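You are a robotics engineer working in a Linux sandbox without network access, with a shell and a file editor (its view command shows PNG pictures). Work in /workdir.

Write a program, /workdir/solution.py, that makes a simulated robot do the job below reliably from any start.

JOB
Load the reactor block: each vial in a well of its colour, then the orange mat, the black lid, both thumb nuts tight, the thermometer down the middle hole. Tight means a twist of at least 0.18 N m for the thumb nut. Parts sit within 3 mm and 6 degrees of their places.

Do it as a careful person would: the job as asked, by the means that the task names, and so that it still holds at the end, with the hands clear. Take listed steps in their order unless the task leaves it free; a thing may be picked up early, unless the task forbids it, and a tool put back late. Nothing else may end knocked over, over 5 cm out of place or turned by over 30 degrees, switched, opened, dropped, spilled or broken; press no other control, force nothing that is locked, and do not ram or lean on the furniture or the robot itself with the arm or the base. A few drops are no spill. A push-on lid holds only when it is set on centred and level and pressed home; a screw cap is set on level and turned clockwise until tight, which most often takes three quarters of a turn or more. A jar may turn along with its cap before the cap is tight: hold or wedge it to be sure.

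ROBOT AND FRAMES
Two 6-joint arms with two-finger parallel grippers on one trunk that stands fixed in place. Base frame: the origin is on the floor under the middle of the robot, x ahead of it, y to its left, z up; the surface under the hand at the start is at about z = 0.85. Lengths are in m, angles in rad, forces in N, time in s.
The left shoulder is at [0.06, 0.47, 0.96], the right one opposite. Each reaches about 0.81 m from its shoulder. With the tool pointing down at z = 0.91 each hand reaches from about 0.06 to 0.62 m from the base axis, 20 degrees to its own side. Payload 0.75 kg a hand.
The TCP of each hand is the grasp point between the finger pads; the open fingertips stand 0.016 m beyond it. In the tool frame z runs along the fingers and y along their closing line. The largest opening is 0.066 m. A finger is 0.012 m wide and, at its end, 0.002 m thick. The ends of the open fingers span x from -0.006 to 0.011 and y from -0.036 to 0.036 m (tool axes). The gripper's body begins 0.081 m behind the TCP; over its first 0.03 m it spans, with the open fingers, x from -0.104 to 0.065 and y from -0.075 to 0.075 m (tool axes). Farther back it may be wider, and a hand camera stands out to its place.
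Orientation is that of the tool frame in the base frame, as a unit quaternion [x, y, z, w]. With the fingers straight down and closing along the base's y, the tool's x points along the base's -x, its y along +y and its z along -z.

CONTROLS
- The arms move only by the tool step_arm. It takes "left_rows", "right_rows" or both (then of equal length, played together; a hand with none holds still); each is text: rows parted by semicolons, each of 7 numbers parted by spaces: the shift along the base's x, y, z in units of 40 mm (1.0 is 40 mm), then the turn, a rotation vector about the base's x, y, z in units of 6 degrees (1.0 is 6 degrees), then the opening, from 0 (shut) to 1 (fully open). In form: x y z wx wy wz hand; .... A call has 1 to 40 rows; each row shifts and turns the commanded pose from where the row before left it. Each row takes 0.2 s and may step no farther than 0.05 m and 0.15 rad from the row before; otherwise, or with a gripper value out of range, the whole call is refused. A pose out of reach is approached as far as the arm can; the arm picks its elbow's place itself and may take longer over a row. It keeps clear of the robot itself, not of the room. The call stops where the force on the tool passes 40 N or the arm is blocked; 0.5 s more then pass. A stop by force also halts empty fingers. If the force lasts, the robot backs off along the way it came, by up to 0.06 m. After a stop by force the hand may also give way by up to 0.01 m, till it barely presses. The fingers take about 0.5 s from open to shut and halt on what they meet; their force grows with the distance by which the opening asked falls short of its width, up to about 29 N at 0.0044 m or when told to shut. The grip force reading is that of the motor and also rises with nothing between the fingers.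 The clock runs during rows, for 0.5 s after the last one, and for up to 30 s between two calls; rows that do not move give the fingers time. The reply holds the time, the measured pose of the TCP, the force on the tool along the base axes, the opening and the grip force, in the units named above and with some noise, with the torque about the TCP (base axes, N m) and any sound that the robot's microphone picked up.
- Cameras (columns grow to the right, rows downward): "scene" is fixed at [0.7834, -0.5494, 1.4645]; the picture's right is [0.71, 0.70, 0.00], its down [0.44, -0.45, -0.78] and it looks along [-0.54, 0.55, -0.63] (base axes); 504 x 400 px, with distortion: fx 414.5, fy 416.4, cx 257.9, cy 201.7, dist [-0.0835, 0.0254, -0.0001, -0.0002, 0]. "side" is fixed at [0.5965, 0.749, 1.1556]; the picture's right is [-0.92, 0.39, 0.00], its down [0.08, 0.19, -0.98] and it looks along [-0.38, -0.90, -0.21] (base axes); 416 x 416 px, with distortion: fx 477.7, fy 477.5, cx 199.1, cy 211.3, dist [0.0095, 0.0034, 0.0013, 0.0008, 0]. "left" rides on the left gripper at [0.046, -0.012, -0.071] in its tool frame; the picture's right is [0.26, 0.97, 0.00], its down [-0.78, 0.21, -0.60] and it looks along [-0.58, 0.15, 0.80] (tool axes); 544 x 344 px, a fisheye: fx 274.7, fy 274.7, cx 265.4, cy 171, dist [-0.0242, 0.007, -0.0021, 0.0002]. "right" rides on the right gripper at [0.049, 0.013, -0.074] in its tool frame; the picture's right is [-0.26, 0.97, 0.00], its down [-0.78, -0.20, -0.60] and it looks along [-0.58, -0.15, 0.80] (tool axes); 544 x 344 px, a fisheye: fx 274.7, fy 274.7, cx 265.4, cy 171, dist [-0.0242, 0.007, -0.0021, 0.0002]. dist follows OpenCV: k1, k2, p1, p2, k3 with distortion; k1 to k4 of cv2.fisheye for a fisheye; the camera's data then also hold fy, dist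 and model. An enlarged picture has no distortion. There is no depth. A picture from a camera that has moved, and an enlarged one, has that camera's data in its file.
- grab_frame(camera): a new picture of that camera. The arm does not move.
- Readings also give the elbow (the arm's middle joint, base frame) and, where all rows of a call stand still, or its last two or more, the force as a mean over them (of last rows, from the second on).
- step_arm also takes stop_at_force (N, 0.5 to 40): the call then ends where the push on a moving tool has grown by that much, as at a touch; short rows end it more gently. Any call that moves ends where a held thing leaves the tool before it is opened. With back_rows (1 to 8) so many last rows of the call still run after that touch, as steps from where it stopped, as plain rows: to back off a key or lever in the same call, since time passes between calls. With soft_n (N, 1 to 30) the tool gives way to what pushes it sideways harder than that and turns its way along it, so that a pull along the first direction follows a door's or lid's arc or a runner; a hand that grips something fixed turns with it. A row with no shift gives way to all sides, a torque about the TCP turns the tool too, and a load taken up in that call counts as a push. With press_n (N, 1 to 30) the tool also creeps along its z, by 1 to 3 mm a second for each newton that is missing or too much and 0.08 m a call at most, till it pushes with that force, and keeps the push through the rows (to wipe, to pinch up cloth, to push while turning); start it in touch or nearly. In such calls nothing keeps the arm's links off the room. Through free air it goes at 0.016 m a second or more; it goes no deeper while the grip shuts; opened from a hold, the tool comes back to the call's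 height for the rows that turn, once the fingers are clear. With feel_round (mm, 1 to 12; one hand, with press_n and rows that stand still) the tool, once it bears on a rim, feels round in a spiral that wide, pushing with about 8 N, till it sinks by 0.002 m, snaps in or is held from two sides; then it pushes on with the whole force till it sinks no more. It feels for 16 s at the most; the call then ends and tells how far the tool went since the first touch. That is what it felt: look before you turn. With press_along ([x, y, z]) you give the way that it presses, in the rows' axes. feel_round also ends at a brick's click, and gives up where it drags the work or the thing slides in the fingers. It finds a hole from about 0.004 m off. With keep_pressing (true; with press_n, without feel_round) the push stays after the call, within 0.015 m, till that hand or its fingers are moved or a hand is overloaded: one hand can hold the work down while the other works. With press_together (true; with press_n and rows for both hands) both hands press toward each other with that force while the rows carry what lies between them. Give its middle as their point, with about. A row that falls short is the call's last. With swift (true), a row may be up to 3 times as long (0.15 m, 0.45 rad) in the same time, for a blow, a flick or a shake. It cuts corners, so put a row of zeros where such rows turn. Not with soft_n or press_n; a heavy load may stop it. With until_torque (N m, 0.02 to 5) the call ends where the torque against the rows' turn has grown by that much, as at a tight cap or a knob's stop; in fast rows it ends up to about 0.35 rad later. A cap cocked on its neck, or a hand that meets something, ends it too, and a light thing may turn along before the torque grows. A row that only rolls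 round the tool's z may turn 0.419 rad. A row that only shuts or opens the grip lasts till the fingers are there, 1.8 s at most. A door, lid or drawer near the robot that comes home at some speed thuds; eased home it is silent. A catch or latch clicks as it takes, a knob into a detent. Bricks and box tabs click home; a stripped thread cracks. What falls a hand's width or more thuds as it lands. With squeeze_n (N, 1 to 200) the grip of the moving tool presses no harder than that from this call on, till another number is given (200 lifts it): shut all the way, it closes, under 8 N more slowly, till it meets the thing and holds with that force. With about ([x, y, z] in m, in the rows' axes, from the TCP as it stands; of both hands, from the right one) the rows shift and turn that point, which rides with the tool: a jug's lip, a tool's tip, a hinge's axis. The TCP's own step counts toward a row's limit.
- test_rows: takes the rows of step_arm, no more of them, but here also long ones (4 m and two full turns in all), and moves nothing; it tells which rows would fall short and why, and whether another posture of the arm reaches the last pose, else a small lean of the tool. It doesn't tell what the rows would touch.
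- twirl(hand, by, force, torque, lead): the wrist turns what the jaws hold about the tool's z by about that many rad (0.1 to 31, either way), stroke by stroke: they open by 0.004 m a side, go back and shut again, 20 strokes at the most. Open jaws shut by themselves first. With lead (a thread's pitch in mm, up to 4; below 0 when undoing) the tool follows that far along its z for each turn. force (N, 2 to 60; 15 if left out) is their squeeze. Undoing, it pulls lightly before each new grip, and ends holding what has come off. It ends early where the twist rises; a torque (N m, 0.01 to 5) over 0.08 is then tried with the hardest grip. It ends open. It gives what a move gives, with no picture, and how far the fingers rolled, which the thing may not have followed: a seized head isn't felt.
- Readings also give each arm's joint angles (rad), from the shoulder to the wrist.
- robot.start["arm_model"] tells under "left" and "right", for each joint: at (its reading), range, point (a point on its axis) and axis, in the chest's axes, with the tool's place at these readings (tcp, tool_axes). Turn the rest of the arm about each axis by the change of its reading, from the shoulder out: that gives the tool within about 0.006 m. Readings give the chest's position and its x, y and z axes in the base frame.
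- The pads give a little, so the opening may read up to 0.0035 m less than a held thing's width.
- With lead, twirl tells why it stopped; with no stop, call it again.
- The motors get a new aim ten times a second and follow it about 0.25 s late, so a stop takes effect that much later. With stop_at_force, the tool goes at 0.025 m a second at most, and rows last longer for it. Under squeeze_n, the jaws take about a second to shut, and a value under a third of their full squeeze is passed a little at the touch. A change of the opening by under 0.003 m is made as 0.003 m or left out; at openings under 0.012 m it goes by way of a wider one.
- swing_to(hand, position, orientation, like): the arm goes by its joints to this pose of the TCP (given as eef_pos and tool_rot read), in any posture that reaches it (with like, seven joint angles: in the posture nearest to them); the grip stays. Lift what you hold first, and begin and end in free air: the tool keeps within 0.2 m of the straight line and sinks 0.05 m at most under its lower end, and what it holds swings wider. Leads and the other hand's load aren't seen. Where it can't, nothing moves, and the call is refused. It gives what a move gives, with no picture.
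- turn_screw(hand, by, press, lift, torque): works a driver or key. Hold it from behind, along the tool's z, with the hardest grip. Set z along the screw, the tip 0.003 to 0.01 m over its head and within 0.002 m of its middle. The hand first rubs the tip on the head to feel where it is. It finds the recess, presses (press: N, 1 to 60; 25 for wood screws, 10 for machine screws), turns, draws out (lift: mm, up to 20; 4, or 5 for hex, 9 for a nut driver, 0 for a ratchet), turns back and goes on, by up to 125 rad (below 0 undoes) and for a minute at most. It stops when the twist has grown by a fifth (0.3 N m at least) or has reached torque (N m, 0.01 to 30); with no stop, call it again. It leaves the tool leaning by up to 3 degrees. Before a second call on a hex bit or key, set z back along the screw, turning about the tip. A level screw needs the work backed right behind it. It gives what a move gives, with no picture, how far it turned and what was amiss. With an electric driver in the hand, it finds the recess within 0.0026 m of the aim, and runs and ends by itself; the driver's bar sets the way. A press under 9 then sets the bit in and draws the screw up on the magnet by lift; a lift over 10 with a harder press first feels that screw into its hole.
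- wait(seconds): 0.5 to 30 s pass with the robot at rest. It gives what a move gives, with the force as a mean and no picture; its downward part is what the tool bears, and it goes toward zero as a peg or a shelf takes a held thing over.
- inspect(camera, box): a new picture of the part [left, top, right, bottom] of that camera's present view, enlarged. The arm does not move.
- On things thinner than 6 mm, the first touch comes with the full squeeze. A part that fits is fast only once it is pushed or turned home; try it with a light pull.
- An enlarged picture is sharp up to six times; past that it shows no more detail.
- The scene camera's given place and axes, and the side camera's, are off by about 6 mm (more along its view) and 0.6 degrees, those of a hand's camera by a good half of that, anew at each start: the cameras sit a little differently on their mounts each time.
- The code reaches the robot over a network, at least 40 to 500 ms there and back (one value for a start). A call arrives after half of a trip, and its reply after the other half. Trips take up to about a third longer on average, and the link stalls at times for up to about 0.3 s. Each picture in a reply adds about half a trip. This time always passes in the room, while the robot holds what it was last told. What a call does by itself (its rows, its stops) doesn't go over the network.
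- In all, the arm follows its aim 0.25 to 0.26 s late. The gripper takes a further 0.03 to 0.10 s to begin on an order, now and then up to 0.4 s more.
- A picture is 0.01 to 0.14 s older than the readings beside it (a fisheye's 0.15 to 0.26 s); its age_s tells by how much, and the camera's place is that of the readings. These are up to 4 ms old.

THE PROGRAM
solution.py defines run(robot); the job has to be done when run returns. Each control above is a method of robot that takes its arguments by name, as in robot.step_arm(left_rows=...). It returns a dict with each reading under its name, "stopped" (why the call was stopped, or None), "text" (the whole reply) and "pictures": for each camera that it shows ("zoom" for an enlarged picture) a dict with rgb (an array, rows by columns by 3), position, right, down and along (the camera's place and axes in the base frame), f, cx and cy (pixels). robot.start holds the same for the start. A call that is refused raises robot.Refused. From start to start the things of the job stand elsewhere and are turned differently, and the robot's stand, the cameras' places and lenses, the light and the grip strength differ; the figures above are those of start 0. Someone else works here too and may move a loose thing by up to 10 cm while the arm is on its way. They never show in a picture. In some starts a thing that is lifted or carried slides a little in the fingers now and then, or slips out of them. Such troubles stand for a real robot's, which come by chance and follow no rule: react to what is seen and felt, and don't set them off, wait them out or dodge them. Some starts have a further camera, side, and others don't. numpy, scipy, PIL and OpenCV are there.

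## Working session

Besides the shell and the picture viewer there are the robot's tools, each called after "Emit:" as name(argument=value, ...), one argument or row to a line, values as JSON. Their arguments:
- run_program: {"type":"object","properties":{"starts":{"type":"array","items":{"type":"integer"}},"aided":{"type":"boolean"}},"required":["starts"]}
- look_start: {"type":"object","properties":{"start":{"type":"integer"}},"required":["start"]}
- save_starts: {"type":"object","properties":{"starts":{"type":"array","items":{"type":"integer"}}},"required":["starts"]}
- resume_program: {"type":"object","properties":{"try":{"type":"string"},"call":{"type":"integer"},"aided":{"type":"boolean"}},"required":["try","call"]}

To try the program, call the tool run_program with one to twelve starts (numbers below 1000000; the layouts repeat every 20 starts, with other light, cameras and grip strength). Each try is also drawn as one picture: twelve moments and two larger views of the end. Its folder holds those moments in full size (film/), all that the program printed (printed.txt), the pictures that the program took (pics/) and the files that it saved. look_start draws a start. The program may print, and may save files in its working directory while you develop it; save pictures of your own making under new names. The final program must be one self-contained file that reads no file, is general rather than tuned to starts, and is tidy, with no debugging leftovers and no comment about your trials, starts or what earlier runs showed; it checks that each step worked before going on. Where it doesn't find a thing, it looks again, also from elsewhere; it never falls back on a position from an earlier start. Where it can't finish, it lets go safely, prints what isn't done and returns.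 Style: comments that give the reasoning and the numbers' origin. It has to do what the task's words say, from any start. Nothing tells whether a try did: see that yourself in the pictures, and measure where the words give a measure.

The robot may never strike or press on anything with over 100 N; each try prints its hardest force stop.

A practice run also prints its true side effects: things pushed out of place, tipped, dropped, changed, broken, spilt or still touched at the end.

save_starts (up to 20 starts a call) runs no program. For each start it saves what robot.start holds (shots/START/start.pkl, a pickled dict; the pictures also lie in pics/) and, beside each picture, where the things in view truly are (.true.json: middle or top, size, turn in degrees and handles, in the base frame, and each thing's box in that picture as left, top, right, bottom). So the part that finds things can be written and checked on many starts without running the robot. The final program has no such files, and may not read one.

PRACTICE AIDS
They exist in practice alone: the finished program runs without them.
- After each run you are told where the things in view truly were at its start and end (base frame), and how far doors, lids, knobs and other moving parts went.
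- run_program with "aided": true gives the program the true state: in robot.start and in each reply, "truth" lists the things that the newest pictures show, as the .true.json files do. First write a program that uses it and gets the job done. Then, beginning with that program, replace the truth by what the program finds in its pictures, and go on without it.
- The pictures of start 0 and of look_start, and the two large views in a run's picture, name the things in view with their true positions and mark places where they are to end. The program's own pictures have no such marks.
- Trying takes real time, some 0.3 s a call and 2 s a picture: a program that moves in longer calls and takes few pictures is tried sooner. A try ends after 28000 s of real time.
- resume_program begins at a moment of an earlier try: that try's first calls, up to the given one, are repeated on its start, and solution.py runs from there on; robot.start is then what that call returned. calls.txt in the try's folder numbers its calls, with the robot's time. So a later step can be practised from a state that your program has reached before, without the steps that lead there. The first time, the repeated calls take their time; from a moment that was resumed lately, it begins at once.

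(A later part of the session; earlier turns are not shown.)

```bash
cd /workdir; cat src/p2_vision.py src/p4_things.py
```

```text
# ---------------------------------------------------------------- pictures

# The patch of bench within the arms' reach, and the grid of its top views.
AREA_LOW, AREA_HIGH = np.array([0.17, -0.45]), np.array([0.70, 0.47])
GRID = np.stack(np.meshgrid(*[np.arange(a, b, MM) for a, b in zip(AREA_LOW, AREA_HIGH)], indexing="ij"), -1)
# Colours are balanced so that the bench is grey. The paints then have these hues, and white has this cast.
HUES = {"red": 0, "yellow": 46, "green": 139, "blue": 224, "purple": 267, "orange": 14}
WHITE = np.float32([0.97, 1, 1.14])


def bench_colour(rgb):
    """The bench's colour, scaled to a mean of 1: it fills most of a picture's brighter half."""
    rgb = rgb.reshape(-1, 3).astype(np.float32)
    bright = rgb[rgb.sum(1) > np.median(rgb.sum(1))]
    return np.median(bright / bright.mean(1, keepdims=True), 0)


def tint(colour):
    """A function of RGB values: how strongly they have this colour, about 0.5 for full paint."""
    def strength(rgb):
        r, g, b = np.moveaxis(rgb, -1, 0)
        chroma = (r - (g + b) / 2 + 0.866j * (g - b)) * np.exp(-1j * HUES[colour] * DEG)
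        return np.maximum(chroma.real - 2 * abs(chroma.imag), 0) / (np.maximum(np.maximum(r, g), b) + 25)
    return strength


def lightness(rgb):
    return 0.5 * np.log(rgb.sum(-1) + 40)


def vividness(rgb):
    return np.ptp(rgb / WHITE, axis=-1) / (rgb.max(-1) + 25)


def darkness(rgb):
    return -lightness(rgb)


def contrast(inside, outside, feature):
    """How much a feature falls going outward, or without one how much the colour changes at all.
    1 is the least that counts as an edge, about three times the pictures' grain."""
    if feature:
        return (feature(inside) - feature(outside)) / 0.03
    return norm(inside - outside) / ((inside + outside).sum(-1) / 2 + 60) / 0.012


class Picture:
    """A hand camera's picture, whole (fisheye) or enlarged (pinhole)."""

    def __init__(self, arm, shot):
        self.arm = arm
        self.rgb = cv2.GaussianBlur(shot["rgb"] / arm.bench_colour, (0, 0), 0.6)
        self.f, self.middle = shot["f"], np.array([shot["cx"], shot["cy"]])
        self.lens = shot["dist"] if shot.get("model") == "fisheye" else None
        # The picture's axes are given finer than the tool's, but its place wanders by a millimetre or two.
        T = camera_pose(shot) @ inverse(arm.mount)
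        self.q = arm.solve(shifted(T, arm.read("eef_pos") - T[:3, 3]))
        self.opening = float(arm.read("gripper_width"))
        self.locate()

    def locate(self):
        """Works out from the arm's calibration where the camera was and what the fingers hide."""
        self.tool = self.arm.tool_at(self.q)
        self.camera = self.tool @ self.arm.camera_in_tool()
        self.eye = self.camera[:3, 3]
        self.open = np.ones(self.rgb.shape[:2], np.float32)
        self.open = self.without(*(carry(self.tool, finger) for finger in finger_points(self.opening))).open
        if self.lens is not None:  # the lens leaves the corners black
            rows, columns = np.indices(self.open.shape)
            self.open *= np.hypot(columns - self.middle[0], rows - self.middle[1]) < 1.0 * self.f

    def without(self, *bodies):
        """This picture, less what these convex bodies (given as points) hide."""
        other = copy.copy(self)
        other.open = self.open.copy()
        for points in bodies:
            outline = cv2.convexHull(np.int32(self.project(points).clip(-9999, 9999)))
            cv2.fillConvexPoly(other.open, outline, 0)
            cv2.polylines(other.open, [outline], True, 0, int(self.f / 150) + 1)
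        return other

    def hides(self, points, place):
        """Whether a body stands nearer to the eye than a place does, as seen from above."""
        return norm(points[:, :2].mean(0) - self.eye[:2]) < norm(place[:2] - self.eye[:2]) - 5 * MM

    def project(self, points, camera=None):
        P = carry(inverse(self.camera if camera is None else camera), points)
        x, y, z = P[..., 0], P[..., 1], P[..., 2]
        if self.lens is None:
            scale = 1 / np.maximum(z, 1e-3)
        else:
            r = np.sqrt(x * x + y * y) + 1e-9
            angle = np.arctan2(r, z)
            scale = angle * np.polyval([*self.lens[3::-1], 1], angle * angle) / r
        return P[..., :2] * (self.f * scale)[..., None] + self.middle

    def sample(self, uv, layer=None):
        """The picture's colours (or another layer's values) at these places; 0 outside it."""
        flat = uv.reshape(-1, uv.shape[-2], 2).astype(np.float32)
        values = cv2.remap(self.rgb if layer is None else layer, flat, None, cv2.INTER_LINEAR)
        return values.reshape(uv.shape[:-1] + values.shape[2:])

    def shows(self, points):
        return self.sample(self.project(points), self.open) > 0.99

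    def from_above(self, height):
        """The level plane at this height on GRID, and where it is in view."""
        uv = self.project(np.dstack([GRID, np.full(GRID.shape[:2], height)]))
        return self.sample(uv), self.sample(uv, self.open) > 0.99

    def across(self, T, curve):
        """For a curve at pose T: its places in the picture, the outward normals there, and the size of a pixel."""
        points, along, outward = carry(T, curve[:, :3]), curve[:, 3:6] @ T[:3, :3].T, curve[:, 6:] @ T[:3, :3].T
        uv = self.project(points)
        normal = unit(self.project(points + 1e-4 * along) - uv) @ [[0, 1], [-1, 0]]
        normal *= np.sign(np.sum(normal * (self.project(points + 1e-4 * outward) - uv), 1))[:, None]
        return uv, normal, norm(points - self.eye) / self.f

    def edges(self, T, curve, feature, reach):
        """Seeks the edge across each point of a curve, within `reach` metres. Gives its place,
        its normal, the size of a pixel there, and which points have an edge."""
        uv, normal, pixel = self.across(T, curve)
        width = max(reach / np.median(pixel), 2.0)
        steps = np.arange(-int(2 * width) - 3, int(2 * width) + 4) / 2
        rgb = self.sample(uv[:, None] + steps[:, None] * normal[:, None])
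        rise = contrast(rgb[:, :-4], rgb[:, 4:], feature)
        steps, rows = steps[2:-2], np.arange(len(uv))
        peak = 1 + np.argmax((rise * np.exp(-0.5 * (steps / width) ** 2))[:, 1:-1], 1)
        before, top, after = (rise[rows, peak + k] for k in (-1, 0, 1))
        offset = steps[peak] + np.clip(0.25 * (after - before) / np.maximum(2 * top - before - after, 1e-6), -0.5, 0.5)
        return uv + offset[:, None] * normal, normal, pixel, top > 1

    def seek(self, outline, T, span):
        """The shift across the line of sight, up to `span`, that lays most of an outline on edges."""
        curves = [(curve, feature) for curve, feature in outline(carry(inverse(T), self.eye)) if len(curve)]
        sight = unit(carry(T, curves[0][0][:, :3]).mean(0) - self.eye)
        right = unit(np.cross(self.camera[:3, 1], sight))
        shifts = np.mgrid[-1:1:29j, -1:1:29j].reshape(2, -1).T @ [right, np.cross(sight, right)] * span
        score = 0
        for curve, feature in curves:
            _, normal, pixel = self.across(T, curve)
            uv = self.project(carry(T, curve[:, :3]) + shifts[:, None])
            aside = normal * np.maximum(span / 14 / pixel, 1)[:, None]
            rise = contrast(self.sample(uv - aside), self.sample(uv + aside), feature)
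            score += np.where(self.sample(uv, self.open) > 0.99, np.tanh(rise.clip(0) / 8), 0.3).sum(1)
        return shifts[np.argmax(score * (1 - 0.1 * (norm(shifts) / span) ** 2))]


# ---------------------------------------------------------------- fitting outlines to edges
# An outline is a function of the eye's place in the thing's axes. It gives a list of
# (curve, feature); a curve's rows hold a point, the direction along it and the one outward.

def circle(radius, z=0.0, centre=(0, 0), count=24):
    angle = np.arange(count) * 2 * np.pi / count
    out = np.c_[np.cos(angle), np.sin(angle), 0 * angle]
    return np.c_[radius * out + [*centre, z], np.cross(Z, out), out]


def segment(a, b, outward, count=10):
    share = (np.arange(count)[:, None] + 0.5) / count
    return np.c_[a + share * np.subtract(b, a), np.tile(np.r_[np.subtract(b, a), outward], (count, 1))]


def near_arc(eye, radius, z, outward, count=36):
    """The part of a circle round the z axis that faces the eye; `outward` is up or down."""
    curve = circle(radius, z, count=count)
    curve = curve[np.sum(curve[:, 6:8] * unit(eye[:2] - curve[:, :2]), 1) > 0.25]
    curve[:, 6:] = outward * Z
    return curve


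def flanks(eye, radius, low, high, count=12):
    """The two straight edges that the eye sees of a cylinder round the z axis."""
    half = np.arccos(min(radius / norm(eye[:2]), 1))
    out = [np.array([np.cos(a), np.sin(a), 0]) for a in np.arctan2(eye[1], eye[0]) + np.array([-half, half])]
    return np.vstack([segment(radius * o + low * Z, radius * o + high * Z, o, count) for o in out])


def fit(outline, guess, pictures, spread, reaches=(3 * MM, 1.5 * MM, 0.7 * MM), span=0.0, hidden=True):
    """The pose near `guess` at which the outline lies on the pictures' edges, and the share
    of its visible points that do. `spread` is how far off the guess may be in the thing's own
    axes: three shifts, three turns. With `span`, the outline is first sought as a whole."""
    x, stiffness = np.zeros(6), np.diag(1 / np.square(spread))
    if span:
        x[:3] = pictures[0].seek(outline, guess, span) @ guess[:3, :3]
    for reach in reaches:
        T = guess @ pose(x[:3], x[3:])
        found, in_view = [], 0
        for picture in pictures:
            for curve, feature in outline(carry(inverse(T), picture.eye)):
                if hidden and len(curve):
                    curve = curve[picture.shows(carry(T, curve[:, :3]))]
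                if len(curve):
                    uv, normal, pixel, ok = picture.edges(T, curve, feature, reach)
                    found.append((picture, curve[ok, :3], uv[ok], normal[ok], pixel[ok]))
                    in_view += len(curve)
        if sum(len(f[1]) for f in found) < 8:
            return T, 0.0
        pixel = np.concatenate([f[4] for f in found])
        # An edge is good to a third of a pixel plus 0.1 mm, or 0.3 mm between views. Neighbours
        # err alike, so a picture's points count as twenty independent ones at most.
        noise = (0.1 * MM if len(pictures) == 1 else 0.3 * MM) + pixel / 3
        worth = min(1, 20 * len(pictures) / len(pixel)) / noise**2

        def misses(v):
            T = guess @ pose(v[:3], v[3:])
            return pixel * np.concatenate([np.sum((p.project(carry(T, P)) - uv) * n, 1) for p, P, uv, n, _ in found])

        miss = misses(x)
        slope = np.array([misses(x + 1e-5 * e) - miss for e in np.eye(6)]).T / 1e-5
        step = np.zeros(6)
        for slack in (1, 0.5, 0.25, 0.15, 0.1):
            weight = worth / (1 + ((miss + slope @ step) / np.maximum(slack * reach, noise)) ** 2)
            step = -np.linalg.solve(slope.T * weight @ slope + stiffness, slope.T * weight @ miss + stiffness @ x)
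        x = x + step
    return guess @ pose(x[:3], x[3:]), np.sum(abs(miss + slope @ step) < 2 * noise) / max(in_view, 16)


# ---------------------------------------------------------------- finding round things in top views

def ring_mean(level, inner, outer):
    """At each cell of a top view, the mean over the ring between these radii (mm)."""
    size = int(outer) + 1
    r = np.hypot(*np.mgrid[-size:size + 1, -size:size + 1])
    kernel = np.clip(outer - r + 0.5, 0, 1) * np.clip(r - inner + 0.5 + (inner == 0), 0, 1)
    return cv2.filter2D(level.astype(np.float32), -1, kernel / kernel.sum())


def peaks(score, least, apart=9, most=25):
    """The places (x, y) of the highest local maxima in a top view."""
    cells = np.argwhere((score > least) & (score == cv2.dilate(score, np.ones((2 * apart + 1,) * 2))))
    return GRID[tuple(cells[np.argsort(-score[tuple(cells.T)])[:most]].T)]


def match(pattern, spots, stretch=0.2):
    """Lays a plane pattern over the spots, letting it stretch a little. Gives the indices of
    the pattern's points that were met, and their spots."""
    a, b = pattern[:, :2] @ [1, 1j], spots @ [1, 1j]
    i, j = np.nonzero(np.triu(abs(a - a[:, None]) > 0.7 * abs(a - a[:, None]).max()))
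    k, m = np.nonzero(b != b[:, None])
    ratio = (b[m] - b[k]) / (a[j] - a[i])[:, None]
    pair, other = np.nonzero(abs(abs(ratio) - 1) < stretch)
    if not len(pair):
        return [], []
    laid = b[k[other], None] + ratio[pair, other, None] * (a - a[i[pair], None])
    gaps = abs(laid[:, :, None] - b)
    best = gaps[np.argmin(np.minimum(gaps.min(2), 5 * MM).sum(1))]
    met = np.nonzero(best.min(1) < 5 * MM)[0]
    return met, spots[best.argmin(1)[met]]


def level_pose(pattern, spots, height):
    """The level pose that takes the pattern's points nearest to the spots."""
    a, b = pattern[:, :2] @ [1, 1j], spots @ [1, 1j]
    turn = np.angle(np.vdot(a - a.mean(), b - b.mean()))
    middle = b.mean() - np.exp(1j * turn) * a.mean()
    return pose([middle.real, middle.imag, height], turn * Z)


# ---------------------------------------------------------------- the things
# All sizes were measured in enlarged pictures. A loose thing's origin is the middle of its
# underside, with z up as it is to sit on the block.

COLOURS = ("red", "yellow", "green", "blue", "purple")
BLOCK_TOP, RACK_TOP, HOLE_FLOOR, BAR_TOP = 0.8843, 0.868, 0.854, 0.86
STUD_TOP = 0.933
# Heights of the undersides on the block: each part lies on the one before it.
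WELL_FLOOR, MAT_SEAT, LID_SEAT, NUT_SEAT = 0.858, 0.903, 0.908, 0.918


def prism(T, half_length, half_width, top, radius=0.0):
    """An obstacle: a rounded rectangle about T's origin that stands up to the height `top`."""
    return [T[0, 3], T[1, 3], np.arctan2(T[1, 0], T[0, 0]), half_length, half_width, radius, top]


def gap(points, prisms):
    """How far each point is from the nearest prism. Heights are surer than places, and count double."""
    x, y, heading, half_length, half_width, radius, top = np.transpose(prisms)
    d = ((points[..., :2] @ [1, 1j])[..., None] - x - 1j * y) * np.exp(-1j * heading)
    a, b = abs(d.real) - half_length, abs(d.imag) - half_width
    aside = np.hypot(a.clip(0), b.clip(0)) + np.maximum(a, b).clip(None, 0) - radius
    return np.maximum(aside, 2 * (points[..., 2:] - top)).min(-1)


def box_outline(eye, half_length, half_width, height, feature):
    """The silhouette of a box seen from above: its lower edges where the eye sees a side, else the upper."""
    edges = []
    for out, along, half, span in ((X, Y, half_length, half_width), (Y, X, half_width, half_length)):
        for sign in (-1, 1):
            middle = sign * half * out + (0 if sign * eye @ out > half else height) * Z
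            edges.append(segment(middle - span * along, middle + span * along, sign * out, int(span / (3 * MM))))
    return np.vstack(edges), feature


class Block(Grid):
    pitch, height, lengthwise = 30 * MM, BLOCK_TOP, Y
    radius, inside, feature = 12.6 * MM, 9.4 * MM, staticmethod(vividness)  # the coloured rings
    faintest = 0.05  # they are thin, and pale in bright light
    studs = np.array([[-89 * MM, 0, 0], [89 * MM, 0, 0]])
    search_wide = dict(reaches=(6 * MM, 3 * MM, 1.5 * MM, 0.7 * MM))
    colours = None

    def outline(self, eye):
        if self.colours is None:
            return super().outline(eye)
        return [(circle(self.radius, 0, mark[:2]), tint(colour)) for mark, colour in zip(self.marks, self.colours)]

    def read_colours(self, pictures):
        """Notes the colour of each well's ring."""
        rings = carry(self.pose, [circle(11 * MM, 0, mark[:2])[:, :3] for mark in self.marks])
        votes = sum(np.array([(tint(c)(p.sample(p.project(rings))) * p.shows(rings)).sum(1) for c in COLOURS]) for p in pictures)
        self.colours = [COLOURS[k] for k in votes.argmax(0)]

    def prisms(self):
        return [prism(self.pose, 104 * MM, 29 * MM, BLOCK_TOP),
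                *(prism(self.pose @ pose(stud), 0, 0, STUD_TOP, 4 * MM) for stud in self.studs)]


def stud_outline(eye):
    """An M6 stud, about the middle of its chamfered tip."""
    far = circle(3 * MM, -MM)
    return [(np.vstack([flanks(eye, 3 * MM, -12 * MM, -MM, 5), far[far[:, 6:8] @ eye[:2] < 0], circle(2.1 * MM, count=16)]), None)]


def hole_outline(eye):
    """The middle hole of the lid: its chamfer and its bore."""
    return [(np.vstack([circle(3.65 * MM), circle(2.7 * MM, -MM)]), None)]


class Rack(Grid):
    pitch, height, lengthwise = 42 * MM, RACK_TOP, X
    radius, inside, feature = 7.55 * MM, 0, staticmethod(darkness)  # the holes
    faintest = 0.14
    tube = np.array([84 * MM, 63 * MM, 0])  # holds the thermometer; two short pegs stand in line with it

    def prisms(self):
        return [prism(self.pose @ pose(21.5 * MM * Y), 104 * MM, 61.5 * MM, RACK_TOP),
                prism(self.pose @ pose(self.tube), 0, 0, 0.925, 6 * MM),
                *(prism(self.pose @ pose(self.tube * [k, 1, 0]), 0, 0, RACK_TOP + 10 * MM, 3 * MM) for k in (-1, 0))]


class Round:
    """A thing made of cylinders (radius, from, to), pinched across its axis at `grip_height`."""
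    spins = turns(Z, np.arange(0, 360, 15) * DEG)
    spin_doubt = 0.01 * DEG  # its turn about its axis neither shows nor matters
    search = dict(span=7 * MM, reaches=(1.5 * MM, MM, 0.6 * MM))  # for fits from a pose that may be stale
    leads = np.zeros((1, 3))  # what has to meet a hole or a stud
    pose = None

    def __init__(self):
        self.hull = np.vstack([circle(r, z, count=12)[:, :3] for r, *ends in self.solids for z in ends])
        self.width = 2 * max(r for r, _, _ in self.solids)
        self.length, self.opening = self.solids[-1][2], self.width + 11 * MM
        self.grasps = np.array([tool_pose(self.grip_height * Z, 0, lean * DEG) @ pose(-PAD) for lean in range(-170, 181, 10)])
        self.awkward = np.zeros(len(self.grasps))

    def seated_outline(self, eye):
        return self.outline(eye)

    def doubt_at(self, T, aside=3 * MM, heading=4 * DEG):
        """How far off it may be where it rests, in its own axes. What it rests on fixes its height and tilt."""
        if abs(T[2, 2]) > 0.7:
            return np.array([aside, aside, 1.5 * MM, DEG, DEG, self.spin_doubt])
        return np.array([1.5 * MM, aside, aside, heading, 2 * DEG, self.spin_doubt])

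    def lying_poses(self, spot, half_turns):
        """Poses on its side, 30 degrees apart, with its middle over a spot."""
        headings = np.arange(0, 180 * half_turns, 30) * DEG
        return [axis_pose(spot + self.width / 2 * Z, [np.cos(h), np.sin(h), 0]) @ pose(-self.middle) for h in headings]

    def right_way(self, T, pictures):
        return T

    def prisms(self):
        axis = self.pose[:3, 2]
        lying, out = norm(axis[:2]), []
        for r, low, high in self.solids:
            T = pose(carry(self.pose, (low + high) / 2 * Z), np.arctan2(axis[1], axis[0]) * Z)
            half = (high - low) / 2
            out.append(prism(T, half * lying, r * lying, T[2, 3] + half * abs(axis[2]) + r * lying, r * abs(axis[2])))
        return out


def body(thing, above=0.0):
    """Points round the part of a thing that stands over this height."""
    return np.maximum(carry(thing.pose, thing.hull), [-9, -9, above])


def axis_pose(at, axis):
    """The pose of a round thing with its z along `axis` and its y level."""
    axis = unit(np.asarray(axis, float))
    heading = np.arctan2(axis[1], axis[0])
    return pose(at, heading * Z) @ pose(turn=np.arccos(axis[2]) * Y)


class Vial(Round):
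    solids = [(7.5 * MM, 0, 45 * MM)]
    grip_height, rise, squeeze = 37 * MM, 40 * MM, 20
    label = (7.7 * MM, 13.5 * MM, 41.5 * MM)
    middle = 27.5 * MM * Z  # of the label

    def __init__(self, colour):
        super().__init__()
        self.colour, self.name = colour, colour + " vial"

    def outline(self, eye):
        r, low, high = self.label
        curves = flanks(eye, r, low + MM, high - MM), near_arc(eye, r, low, -1), near_arc(eye, r, high, 1)
        return [(np.vstack(curves), tint(self.colour))]

    def seated_outline(self, eye):
        """In a well, only the label's upper edge stands out from the ring of the same colour."""
        return [(near_arc(eye, self.label[0], self.label[2], 1, 60), tint(self.colour))]

    def resting_poses(self, spot):
        return [pose(spot), *self.lying_poses(spot, 1)]

    def right_way(self, T, pictures):
        """A lying label looks the same from both ends. At the base, 13 mm of glinting glass stand beyond it."""
        if T[2, 2] > 0.5:
            return T
        glass, other = MM * np.mgrid[0:1, -5:5:21j, 0:9:37j].reshape(3, -1).T, T @ pose(2 * self.middle, np.pi * Y)
        glints = [sum(np.sum(p.sample(p.project(points), roughness(p.rgb)) * p.shows(points)) for p in pictures)
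                  for points in (carry(T, glass), carry(other, glass))]
        note("glints", np.round(glints))  # DEV
        return T if glints[0] > glints[1] else other


class Nut(Round):
    name = "thumb nut"
    solids = [(7.7 * MM, 0, 5 * MM), (13.4 * MM, 5 * MM, 16 * MM)]
    grip_height, rise, squeeze = 9 * MM, 30 * MM, 30
    middle = 10 * MM * Z  # of the head

    def outline(self, eye):
        rim, collar, low, high = 13.05 * MM, 7.7 * MM, 4.8 * MM, 16 * MM
        steep = abs(unit(eye - 8 * MM * Z)[2])
        curves = [(flanks(eye, rim, low, high, int(2 + 10 * (1 - steep**2))), None)]
        if eye[2] > high:
            curves += [(circle(rim, high, count=36), None), (near_arc(eye, rim, low, -1), None)]
        elif eye[2] < 0:
            curves += [(circle(rim, low, count=36), None), (near_arc(eye, rim, high, 1), None), (circle(collar), None)]
        else:
            curves += [(np.vstack([near_arc(eye, rim, low, -1), near_arc(eye, rim, high, 1), near_arc(eye, collar, 0, -1)]), None)]
        if steep > 0.4:
            curves.append((circle(3.3 * MM, high * (eye[2] > 0), count=16), None))
        return curves

    def resting_poses(self, spot):
        return [pose(spot), pose(spot + self.length * Z, np.pi * X), *self.lying_poses(spot, 2)]


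class Thermometer(Round):
    name = "thermometer"
    solids = [(2 * MM, 0, 55 * MM), (13.5 * MM, 55 * MM, 69 * MM)]
    grip_height, rise, squeeze = 61 * MM, 64 * MM, 30
    drawn = False  # out of its tube, the stem shows

    def outline(self, eye):
        head = np.vstack([flanks(eye, 13.5 * MM, 57 * MM, 66 * MM, 6), near_arc(eye, 13.5 * MM, 55.5 * MM, -1)])
        dial = circle(12.15 * MM, 69 * MM, count=36) if eye[2] > 80 * MM else near_arc(eye, 12.15 * MM, 69 * MM, -1)
        hidden = 12 * MM * max(eye[2] - 55 * MM, 0) / max(norm(eye[:2]) - 13.5 * MM, MM)  # by the head
        if self.drawn and hidden < 48 * MM:
            head = np.vstack([head, flanks(eye, 2 * MM, 2 * MM, 53 * MM - hidden, 12), near_arc(eye, 2 * MM, 0, -1, 16)])
        return [(head, None), (dial, lightness)]


class Plate:
    """The mat or the lid: a hole for each stud and one in the middle. It is pinched across its
    width, at or near the middle, with the tips `bite` over its underside."""
    spins = turns(Z, [0, np.pi])
    width, opening, rise = 58 * MM, FULL_OPENING, 42 * MM
    spin_doubt = 2 * DEG
    search, leads = Block.search_wide, Block.studs
    pose = None

    def __init__(self, name, seat, thickness, feature, bites, squeeze):
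        self.name, self.seat, self.thickness, self.feature, self.squeeze = name, seat, thickness, feature, squeeze
        self.hull = np.array(list(itertools.product((-104 * MM, 0, 104 * MM), (-29 * MM, 29 * MM), (0, thickness))))
        choices = list(itertools.product(bites, (0, 15, 30), (0, -2, 2), range(0, 51, 5)))
        self.grasps = np.array([tool_pose([-back * MM, aside * MM, bite + 2 * MM], 0, lean * DEG) @ pose(-PAD)
                                for bite, back, aside, lean in choices])
        self.awkward = np.array([(bite != bites[0]) + back / 20 + abs(aside) for bite, back, aside, _ in choices])

    def outline(self, eye):
        holes = np.vstack([circle(3.45 * MM, self.thickness, (x * MM, 0), 12) for x in (-89, 89)])
        return [box_outline(eye, 104 * MM, 29 * MM, self.thickness, self.feature), (holes, darkness)]

    seated_outline = outline

    def doubt_at(self, T):
        return np.array([3 * MM, 3 * MM, MM, 0.5 * DEG, 0.5 * DEG, self.spin_doubt])

    def prisms(self):
        return [prism(self.pose, 104 * MM, 29 * MM, carry(self.pose, self.hull)[:, 2].max())]
```

```bash
cd /workdir; cat src/p5_find.py src/p6_plan.py
```

```text
# ---------------------------------------------------------------- finding the things
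# A thing shows at the same place in all pictures only on the plane at its own height. So top
# views, averaged over the pictures, suggest places; fitting the outline there decides.

def paint(rgb):
    """Which of the HUES each RGB value has, by its index; -1 where it is pale or dark."""
    hue, saturation, value = np.moveaxis(cv2.cvtColor(rgb, cv2.COLOR_RGB2HSV), -1, 0)
    nearest = np.argmax(np.cos(DEG * (np.arange(361)[:, None] - list(HUES.values()))), 1)
    return np.where((saturation > 0.38) & (value > 40), nearest[hue.astype(int)], -1)


def roughness(rgb):
    """How sharply the lightness changes at each pixel, from 0 to 1."""
    return np.tanh(np.hypot(*np.gradient(lightness(rgb))) / 0.02)


def top_view(pictures, levels, *heights):
    """The mean of `levels`, a function of a picture's top views at these heights, over the pictures."""
    total, count = 0, 0.5  # what only one picture shows counts less
    for picture in pictures:
        views, seen = zip(*(picture.from_above(height) for height in heights))
        seen = np.all(seen, 0)
        total, count = total + levels(*views) * seen, count + seen
    return np.float32(total / count)


def best_place(score, height, headings):
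    """The level pose with the highest score, to 3 mm. `score` is given a function that reads a
    top view at a point of the thing, for all places of the thing's origin at once."""
    def reader(heading):
        return lambda view, point: np.roll(view[::3, ::3], np.rint(carry(turns(Z, heading), point)[:2] / (-3 * MM)).astype(int), (0, 1))

    scores = np.array([score(reader(heading)) for heading in headings])
    k, i, j = np.unravel_index(scores.argmax(), scores.shape)
    return pose([*GRID[3 * i, 3 * j], height], headings[k] * Z)


def nearest_views(pictures, T, count=8):
    showing = [picture for picture in pictures if picture.shows(T[None, :3, 3])[0]]
    return sorted(showing, key=lambda picture: norm(picture.eye - T[:3, 3]))[:count]


def best_fit(thing, guesses, pictures):
    """Of several ways that a round thing may lie, the one whose outline fits best: (support, pose)."""
    fits = [fit(thing.outline, guess, pictures, thing.doubt_at(guess, 6 * MM, 15 * DEG), (5 * MM, 3 * MM, 1.5 * MM, MM))
            for guess in guesses]
    return max(((support, T) for T, support in fits), key=lambda found: found[0])


class Bench:
    """What is known of the bench and the things on it."""

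    def __init__(self, arms):
        self.arms, self.working = arms, None
        self.block, self.rack = Block(), Rack()
        self.vials = [Vial(colour) for colour in COLOURS * 2]
        self.mat = Plate("orange mat", MAT_SEAT, 5 * MM, tint("orange"), (-2 * MM, 1.2 * MM), 20)
        self.lid = Plate("black lid", LID_SEAT, 10 * MM, darkness, (3 * MM, 5 * MM), 30)
        self.nuts, self.thermometer = [Nut(), Nut()], Thermometer()
        self.things = [*self.vials, self.mat, self.lid, *self.nuts, self.thermometer]
        self.bars = []  # that the mat and the lid lay on
        self.placed = []  # what is on the block, in order

    def loose(self, things):
        return [thing for thing in things if thing not in self.placed and all(arm.load is not thing for arm in self.arms)]

    def cover(self):
        """The block, or the topmost plate on it."""
        return next((plate for plate in (self.lid, self.mat) if plate in self.placed), self.block)

    def move_block(self, move):
        for thing in (self.block, *self.placed):
            thing.pose = move @ thing.pose

    def obstacles(self, *but):
        things = [p for thing in self.things if thing not in but and thing.pose is not None for p in thing.prisms()]
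        return [prism(np.eye(4), 9, 9, BENCH), *self.block.prisms(), *self.rack.prisms(), *self.bars, *things]

    def clutter(self):
        """Other lab ware stands behind the rack (beakers, tubes, a pipette stand) and far to its left (boxes)."""
        return [prism(self.rack.pose @ pose([x, y, 0]), 0.5, half_width, top)
                for x, y, half_width, top in ((0.68, 0, 1, 0.95), (0.69, 0, 0.1, 0.98), (0.665, 0.17, 0.055, 1.14), (0, 0.87, 0.5, 0.92))]

    def floor(self, spot, thing):
        """The height on which a small thing stands at a spot."""
        if thing in self.vials and norm(carry(self.rack.pose, self.rack.marks)[:, :2] - spot).min() < 6 * MM:
            return HOLE_FLOOR
        plates = [plate for plate in self.loose([self.mat, self.lid]) if plate.pose is not None]
        flats = [flat.prisms()[0] for flat in (self.rack, *plates)]
        return max([BENCH] + [flat[-1] for flat in flats if gap(np.r_[spot, 0], [flat]) < 0])

    # ---- looking

    def use(self, arm):
        """Only one arm is over the bench at a time; the other waits beside its shoulder."""
        for other in self.arms:
            if other is not arm and self.working is not arm:
                other.swing(tool_pose([0.22, 0.52 * np.sign(other.shoulder[1]), 1.08], 0))
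        self.working = arm

    def tour(self, number):
        """Takes pictures of the whole bench with both arms. Each tour looks from other places."""
        grids, pictures, turn = (self.block, self.rack), [], 25 * np.sin(2 * number)
        for k, arm in sorted(enumerate(self.arms), key=lambda item: item[1] is not self.working):
            if arm.load:
                continue
            self.use(arm)
            for other, shift, heading, lean, roll, distance in SURVEY:
                grid, mirror = grids[(k + other) % 2], 1 - 2 * k
                middle = [0.42, 0.13 if grid is self.rack else -0.13, grid.height] if grid.pose is None else grid.pose[:3, 3]
                T = view_pose(arm, np.add(middle, [*shift, 0]), mirror * (heading + turn) * DEG, lean * DEG, mirror * roll * DEG, distance)
                if T is not None:
                    arm.opening, arm.keep_off = FULL_OPENING, [] if self.rack.pose is None else self.clutter()
                    arm.swing(T)
                    pictures.append(arm.look())
                for grid in grids:
                    if grid.pose is None:
                        grid.search(pictures[-1:])
        return pictures

    def close_ups(self, thing, middle):
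        """Two enlarged pictures of a small thing, from both sides of the nearest free arm."""
        arm = min(self.arms, key=lambda arm: norm(arm.shoulder - middle) + (arm.load is not None))
        others = [body(vial) for vial in self.vials if vial.pose is not None and vial is not thing]
        self.use(arm)
        pictures = []
        for turn in (-50 * DEG, 50 * DEG):
            if (T := view_pose(arm, middle, arm.bearing(middle) + turn, 10 * DEG, 0, 0.17)) is not None:
                arm.swing(T)
                picture = arm.look(middle + (thing.length / 2 + 12 * MM) * np.r_[np.eye(3), -np.eye(3)])
                pictures.append(picture.without(*(points for points in others if picture.hides(points, middle))))
        return pictures

    # ---- finding

    def spots(self, score, least, floor, thing):
        """The best places in a top view where the thing can rest at about this height, with that height."""
        found = [np.r_[spot, self.floor(spot, thing)] for spot in peaks(score, least, most=80)]
        return [spot for spot in found if abs(spot[2] - floor) < 6 * MM and gap(spot, [self.block.prisms()[0], *self.clutter()]) > 0
                and carry(inverse(self.rack.pose), spot)[0] > -0.175][:4]  # the bench's front edge

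    def find_block(self, pictures):
        """Finds the block again: by the plate on it, or else by the colours in and round its wells."""
        top = self.cover()
        if top is self.block:
            colours = np.arange(len(COLOURS))[:, None, None]
            views = [ring_mean(view, 0, 13) for view in top_view(pictures, lambda view: paint(view) == colours, BLOCK_TOP)]
            guess = best_place(lambda at: sum(at(views[COLOURS.index(c)], mark).clip(0, 0.2) for c, mark in zip(top.colours, top.marks)),
                               BLOCK_TOP, np.arange(0, 360, 4) * DEG)
            guesses = [top.pose, guess]
        else:
            guesses = [top.pose, self.plate_place(top, pictures, top.seat)]
        for guess in guesses:
            move = guess @ inverse(top.pose)
            hiding = [carry(move, body(thing, top.pose[2, 3])) for thing in self.placed if thing.prisms()[-1][-1] > top.prisms()[0][-1] + MM]
            views = [picture.without(*hiding) for picture in nearest_views(pictures, guess)]
            T, support = fit(top.outline, guess, views, [5 * MM, 5 * MM, MM, 0.2 * DEG, 0.2 * DEG, 3 * DEG], **Block.search_wide)
            note("find block", round(support, 2), change(top.pose, T))  # DEV
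            if support > 0.6:
                return self.move_block((T if T[:3, 0] @ top.pose[:3, 0] > 0 else T @ turns(Z, np.pi)) @ inverse(top.pose))
        raise Trouble("the block is nowhere to be seen")

    @staticmethod
    def plate_place(plate, pictures, height):
        view = cv2.blur(top_view(pictures, plate.feature, height + plate.thickness), (3, 3))
        edge = box_outline(Z, 104 * MM, 29 * MM, 0, None)[0][::3]
        return best_place(lambda at: sum((at(view, p[:3] - 6 * MM * p[6:]) - at(view, p[:3] + 6 * MM * p[6:])).clip(0, 0.2) for p in edge),
                          height, np.arange(0, 180, 4) * DEG)

    def find_plate(self, plate, pictures):
        for height in BAR_TOP, BLOCK_TOP, plate.seat, STUD_TOP:  # the last three, if it has slipped on its way
            guess = self.plate_place(plate, pictures, height)
            T, support = fit(plate.outline, guess, nearest_views(pictures, guess), [5 * MM] * 3 + [2 * DEG] * 3, **plate.search)
            note("plate", plate.name, round(support, 2), change(guess, T))  # DEV
            if support > 0.6:
                plate.pose = T
                return

    def identify(self, thing, middle):
        """Tells from close-ups whether the thing is at this place, and which way up. Gives its pose or None."""
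        views = self.close_ups(thing, middle)
        if views:
            support, T = best_fit(thing, thing.resting_poses(np.r_[middle[:2], self.floor(middle[:2], thing)]), views)
            note("close", thing.name, round(support, 2), round(T[2, 2]), carry(T, thing.middle).round(3))  # DEV
            return thing.right_way(T, views) if support > 0.6 else None

    def settle_on(self, things, suggestions, pictures):
        """Gives like things their poses, from the best of the suggestions (each a list of poses at
        one spot). Only a standing vial is plain from afar."""
        kind, things, taken = things[0], list(things), []
        fits = [best_fit(kind, guesses, views) for guesses in suggestions if (views := nearest_views(pictures, guesses[0]))]
        fits = sorted((found for found in fits if found[0] > 0.4), key=lambda found: -found[0])
        note("fits", kind.name, [(round(float(s), 2), round(T[2, 2])) for s, T in fits[:4]])  # DEV
        for support, T in fits[:6]:
            middle = carry(T, kind.middle)
            if things and all(norm((middle - other)[:2]) > 0.8 * kind.width for other in taken):
                if kind not in self.vials or T[2, 2] < 0.5 or support < 0.55:
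                    T = self.identify(things[0], middle)
                if T is not None and all(norm((carry(T, kind.middle) - other)[:2]) > 0.8 * kind.width for other in taken):
                    things.pop(0).pose = T
                    taken.append(carry(T, kind.middle))

    def find_vials(self, pictures):
        colours, floors = np.arange(len(COLOURS))[:, None, None], (BENCH + 2 * MM, RACK_TOP)
        # Seen from above, the label covers the axis between these heights.
        standing = [top_view(pictures, lambda low, high: (paint(low) == colours) & (paint(high) == colours),
                             floor + 11 * MM, floor + 24 * MM) for floor in floors]
        lying = [top_view(pictures, lambda view: paint(view) == colours, floor + 9 * MM) for floor in floors]
        for k, colour in enumerate(COLOURS):
            vials, suggestions = [vial for vial in self.loose(self.vials) if vial.colour == colour], []
            for floor, upright, flat in zip(floors, standing, lying) if vials else ():
                for spot in self.spots(ring_mean(upright[k], 0, 7) - ring_mean(upright[k], 14, 20), 0.1, floor, vials[0]):
                    suggestions.append(vials[0].resting_poses(spot)[:1])
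                for spot in self.spots(ring_mean(flat[k], 0, 13) - ring_mean(flat[k], 20, 26), 0.35, floor, vials[0]):
                    suggestions.append(vials[0].resting_poses(spot)[1:])
            if vials:
                self.settle_on(vials, suggestions, pictures)

    def find_nuts(self, pictures):
        """A nut mirrors what is round it, so it is told by its dark hole or, on its side, by its glints."""
        def hole(rgb):
            return np.tanh((ring_mean(darkness(rgb), 0, 2.5) - ring_mean(darkness(rgb), 4.5, 7)) / 0.15)

        nuts, suggestions = self.loose(self.nuts), []
        known = [body(thing) for thing in (*self.vials, self.thermometer) if thing.pose is not None]
        pictures = [picture.without(*known) for picture in pictures]
        for floor in BENCH, RACK_TOP:
            holes = top_view(pictures, hole, floor + 15 * MM)
            glints = ring_mean(top_view(pictures, roughness, floor + 13 * MM), 0, 10)
            suggestions += [nuts[0].resting_poses(spot)[:2] for spot in self.spots(holes, 0.15, floor, nuts[0])]
            suggestions += [nuts[0].resting_poses(spot)[2:] for spot in self.spots(glints, 0.6, floor, nuts[0])]
        self.settle_on(nuts, suggestions, pictures)

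    def find_thermometer(self, pictures):
        thing, guess = self.thermometer, self.rack.pose @ pose(self.rack.tube + 2 * MM * Z)
        thing.drawn = False
        T, support = fit(thing.outline, guess, nearest_views(pictures, guess), thing.doubt_at(guess, 2 * MM, DEG))
        note("thermometer", round(support, 2), change(guess, T))  # DEV
        if support > 0.5:
            thing.pose = T

    def take_stock(self, pictures):
        """Finds all that is not yet on the block, as if it had never been seen."""
        for thing in self.loose(self.things):
            thing.pose = None
        for plate in self.loose([self.mat, self.lid]):
            self.find_plate(plate, pictures)
            if plate.pose is not None and len(self.bars) < 4 and abs(plate.pose[2, 3] - BAR_TOP) < 4 * MM:
                self.bars += [prism(plate.pose @ pose(x * X), 6 * MM, 40 * MM, BAR_TOP) for x in (-55 * MM, 55 * MM)]
        for things, find in ([self.thermometer], self.find_thermometer), (self.vials, self.find_vials), (self.nuts, self.find_nuts):
            if self.loose(things):
                find(pictures)


# ---------------------------------------------------------------- choosing grasps

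def hand_costs(arm, thing, at, grasps, obstacles, clutter):
    """For each grasp and spin of a thing that rests at pose `at`: what it costs this arm, and the
    tool's pose. Leaning costs, and so does nearness to obstacles and joint limits; 1 is a little awkward."""
    tools = at @ thing.spins @ grasps[:, None]
    lean, roll = np.arccos(np.clip(-tools[..., 2, 2], -1, 1)), abs(tools[..., 2, 1])
    room = np.minimum(arm.room(tools), arm.room(shifted(tools, thing.rise * Z)))
    cost = (lean / (25 * DEG)) ** 2 + 3 * (1 - room / 0.4).clip(0) ** 2 + (roll / 0.1) ** 2
    cost[(room < 0.01) | (lean > 56 * DEG) | (roll > 0.3)] = np.inf
    points = hand_points(thing.opening)
    near = [p for p in obstacles if gap(at[:3, 3] * [1, 1, 0], [p]) < 0.2]
    for index in map(tuple, np.argwhere(np.isfinite(cost))):
        hand = carry(tools[index], points)
        clear = gap(hand[hand[:, 2] < max(SAFE_HEIGHT, hand[:, 2].min() + MM)], near).min()
        cost[index] += np.interp(clear / MM, [-1.5, 1, 2, 3, 5, 10], [30, 9, 2.5, 1, 0.4, 0], left=np.inf)  # a graze, as a last resort
        cost[index] += 2 * (1 - gap(hand, clutter).min() / (8 * MM)).clip(0) ** 2
    return cost, tools


class Planner(Bench):
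    """The ways to carry a thing across the bench."""

    def costs(self, arm, thing, at, grasps):
        """The cost and the tool's pose for each grasp, at its best spin."""
        cost, tools = hand_costs(arm, thing, at, grasps, self.obstacles(thing), self.clutter())
        best = np.arange(len(tools)), cost.argmin(1)
        return cost[best], tools[best]

    def rests(self, thing):
        """Poses in which a round thing can be set down for a new grip: on free patches of the
        bench or of the rack's top, upright. What isn't upright yet may also go on its side."""
        on_bench = np.mgrid[-130:131:10, -400:201:10, 0:1].reshape(3, -1).T * MM + (BENCH - RACK_TOP) * Z
        on_rack = MM * np.array([[x, y, 0] for x in (-63, -21, 21, 63) for y in (0, 45)])
        poses = []
        for spots in carry(self.rack.pose, on_rack), carry(self.rack.pose, on_bench):
            clear = gap(spots, [p for p in self.obstacles(thing) if p[-1] > spots[0, 2] + MM])
            while clear.max() > thing.width / 2 + 12 * MM:
                spot = spots[np.argmax(clear.clip(0, 0.04) - 0.01 * norm(spots - self.block.pose[:3, 3]))]
                poses.append(pose(spot))
                if thing.pose[2, 2] < 0.5 and spot[2] < BENCH + MM and clear.max() > 0.04 and len(poses) < 60:
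                    poses += thing.lying_poses(spot, 2)[::3]
                clear[norm(spots - spot) < 0.04] = 0
        return poses

    def route(self, thing, goals, care):
        """The first leg of the easiest way to any of the goals: an arm, its pose for the pick and
        where it takes the thing. `care` weighs how awkward the hand is at the goal."""
        places, tables = [thing.pose, *goals], []
        for more in ([], self.rests(thing) if isinstance(thing, (Vial, Nut)) else []):
            places += more
            tables += [[self.costs(arm, thing, at, thing.grasps) for arm in self.arms] for at in places[len(tables):]]
            cost = np.array([[c + thing.awkward / 2 for c, _ in table] for table in tables])
            cost[1:len(goals) + 1] *= care
            legs = cost[:, None] + cost + 4  # each grip is a risk of its own
            leg = legs.min((2, 3))
            leg[:, 0] = np.inf
            left = np.array([0 if 0 < k <= len(goals) else np.inf for k in range(len(places))])
            for _ in range(4):
                left = np.minimum(left, (leg + left).min(1))
            if left[0] < 9:  # no way by a second grip could be much better
                break
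        if np.isinf(left[0]):
            raise Trouble(f"no hand can take the {thing.name} there")
        to = np.argmin(leg[0] + left)
        a, grasp = np.unravel_index(legs[0, to].argmin(), cost.shape[1:])
        note("route", thing.name, self.arms[a].side, "to", "goal" if to <= len(goals) else places[to][:3, 3].round(3), "cost", round(left[0], 1), cost[0, a, grasp].round(1), cost[to, a, grasp].round(1), "lean", [round(np.degrees(np.arccos(min(1, -tables[k][a][1][grasp][2, 2])))) for k in (0, to)])  # DEV
        return self.arms[a], tables[0][a][1][grasp], places[to]

    def stroke(self, nut):
        """An arm and its grasps, 15 degrees apart, along the best clockwise stroke round a nut on its
        stud. Upright, that is a roll of the wrist alone; the hand leans only to reach far."""
        choices = []
        for arm, lean in itertools.product(self.arms, (0, 10, 20, 30, 40)):
            grasp = tool_pose(nut.grip_height * Z, 0, lean * DEG) @ pose(-PAD * [lean > 0, 0, 1])
            cost = hand_costs(arm, nut, nut.pose, grasp[None], self.obstacles(nut), self.clutter())[0][0]
            cost = np.tile(cost[::-1], 2) - (lean / 25) ** 2
            for ok, run in itertools.groupby(range(len(cost)), lambda k: cost[k] < 2.5):
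                run = list(run)[:len(nut.spins) - 1]
                if ok and len(run) > 2:
                    worth = (len(run) - 1) / (2 + lean / 5 + cost[run].mean())
                    choices.append((worth, arm, np.tile(nut.spins[::-1], (2, 1, 1))[run] @ grasp))
        if not choices:
            raise Trouble("no hand can turn the thumb nut")
        return max(choices, key=lambda choice: choice[0])[1:]
```

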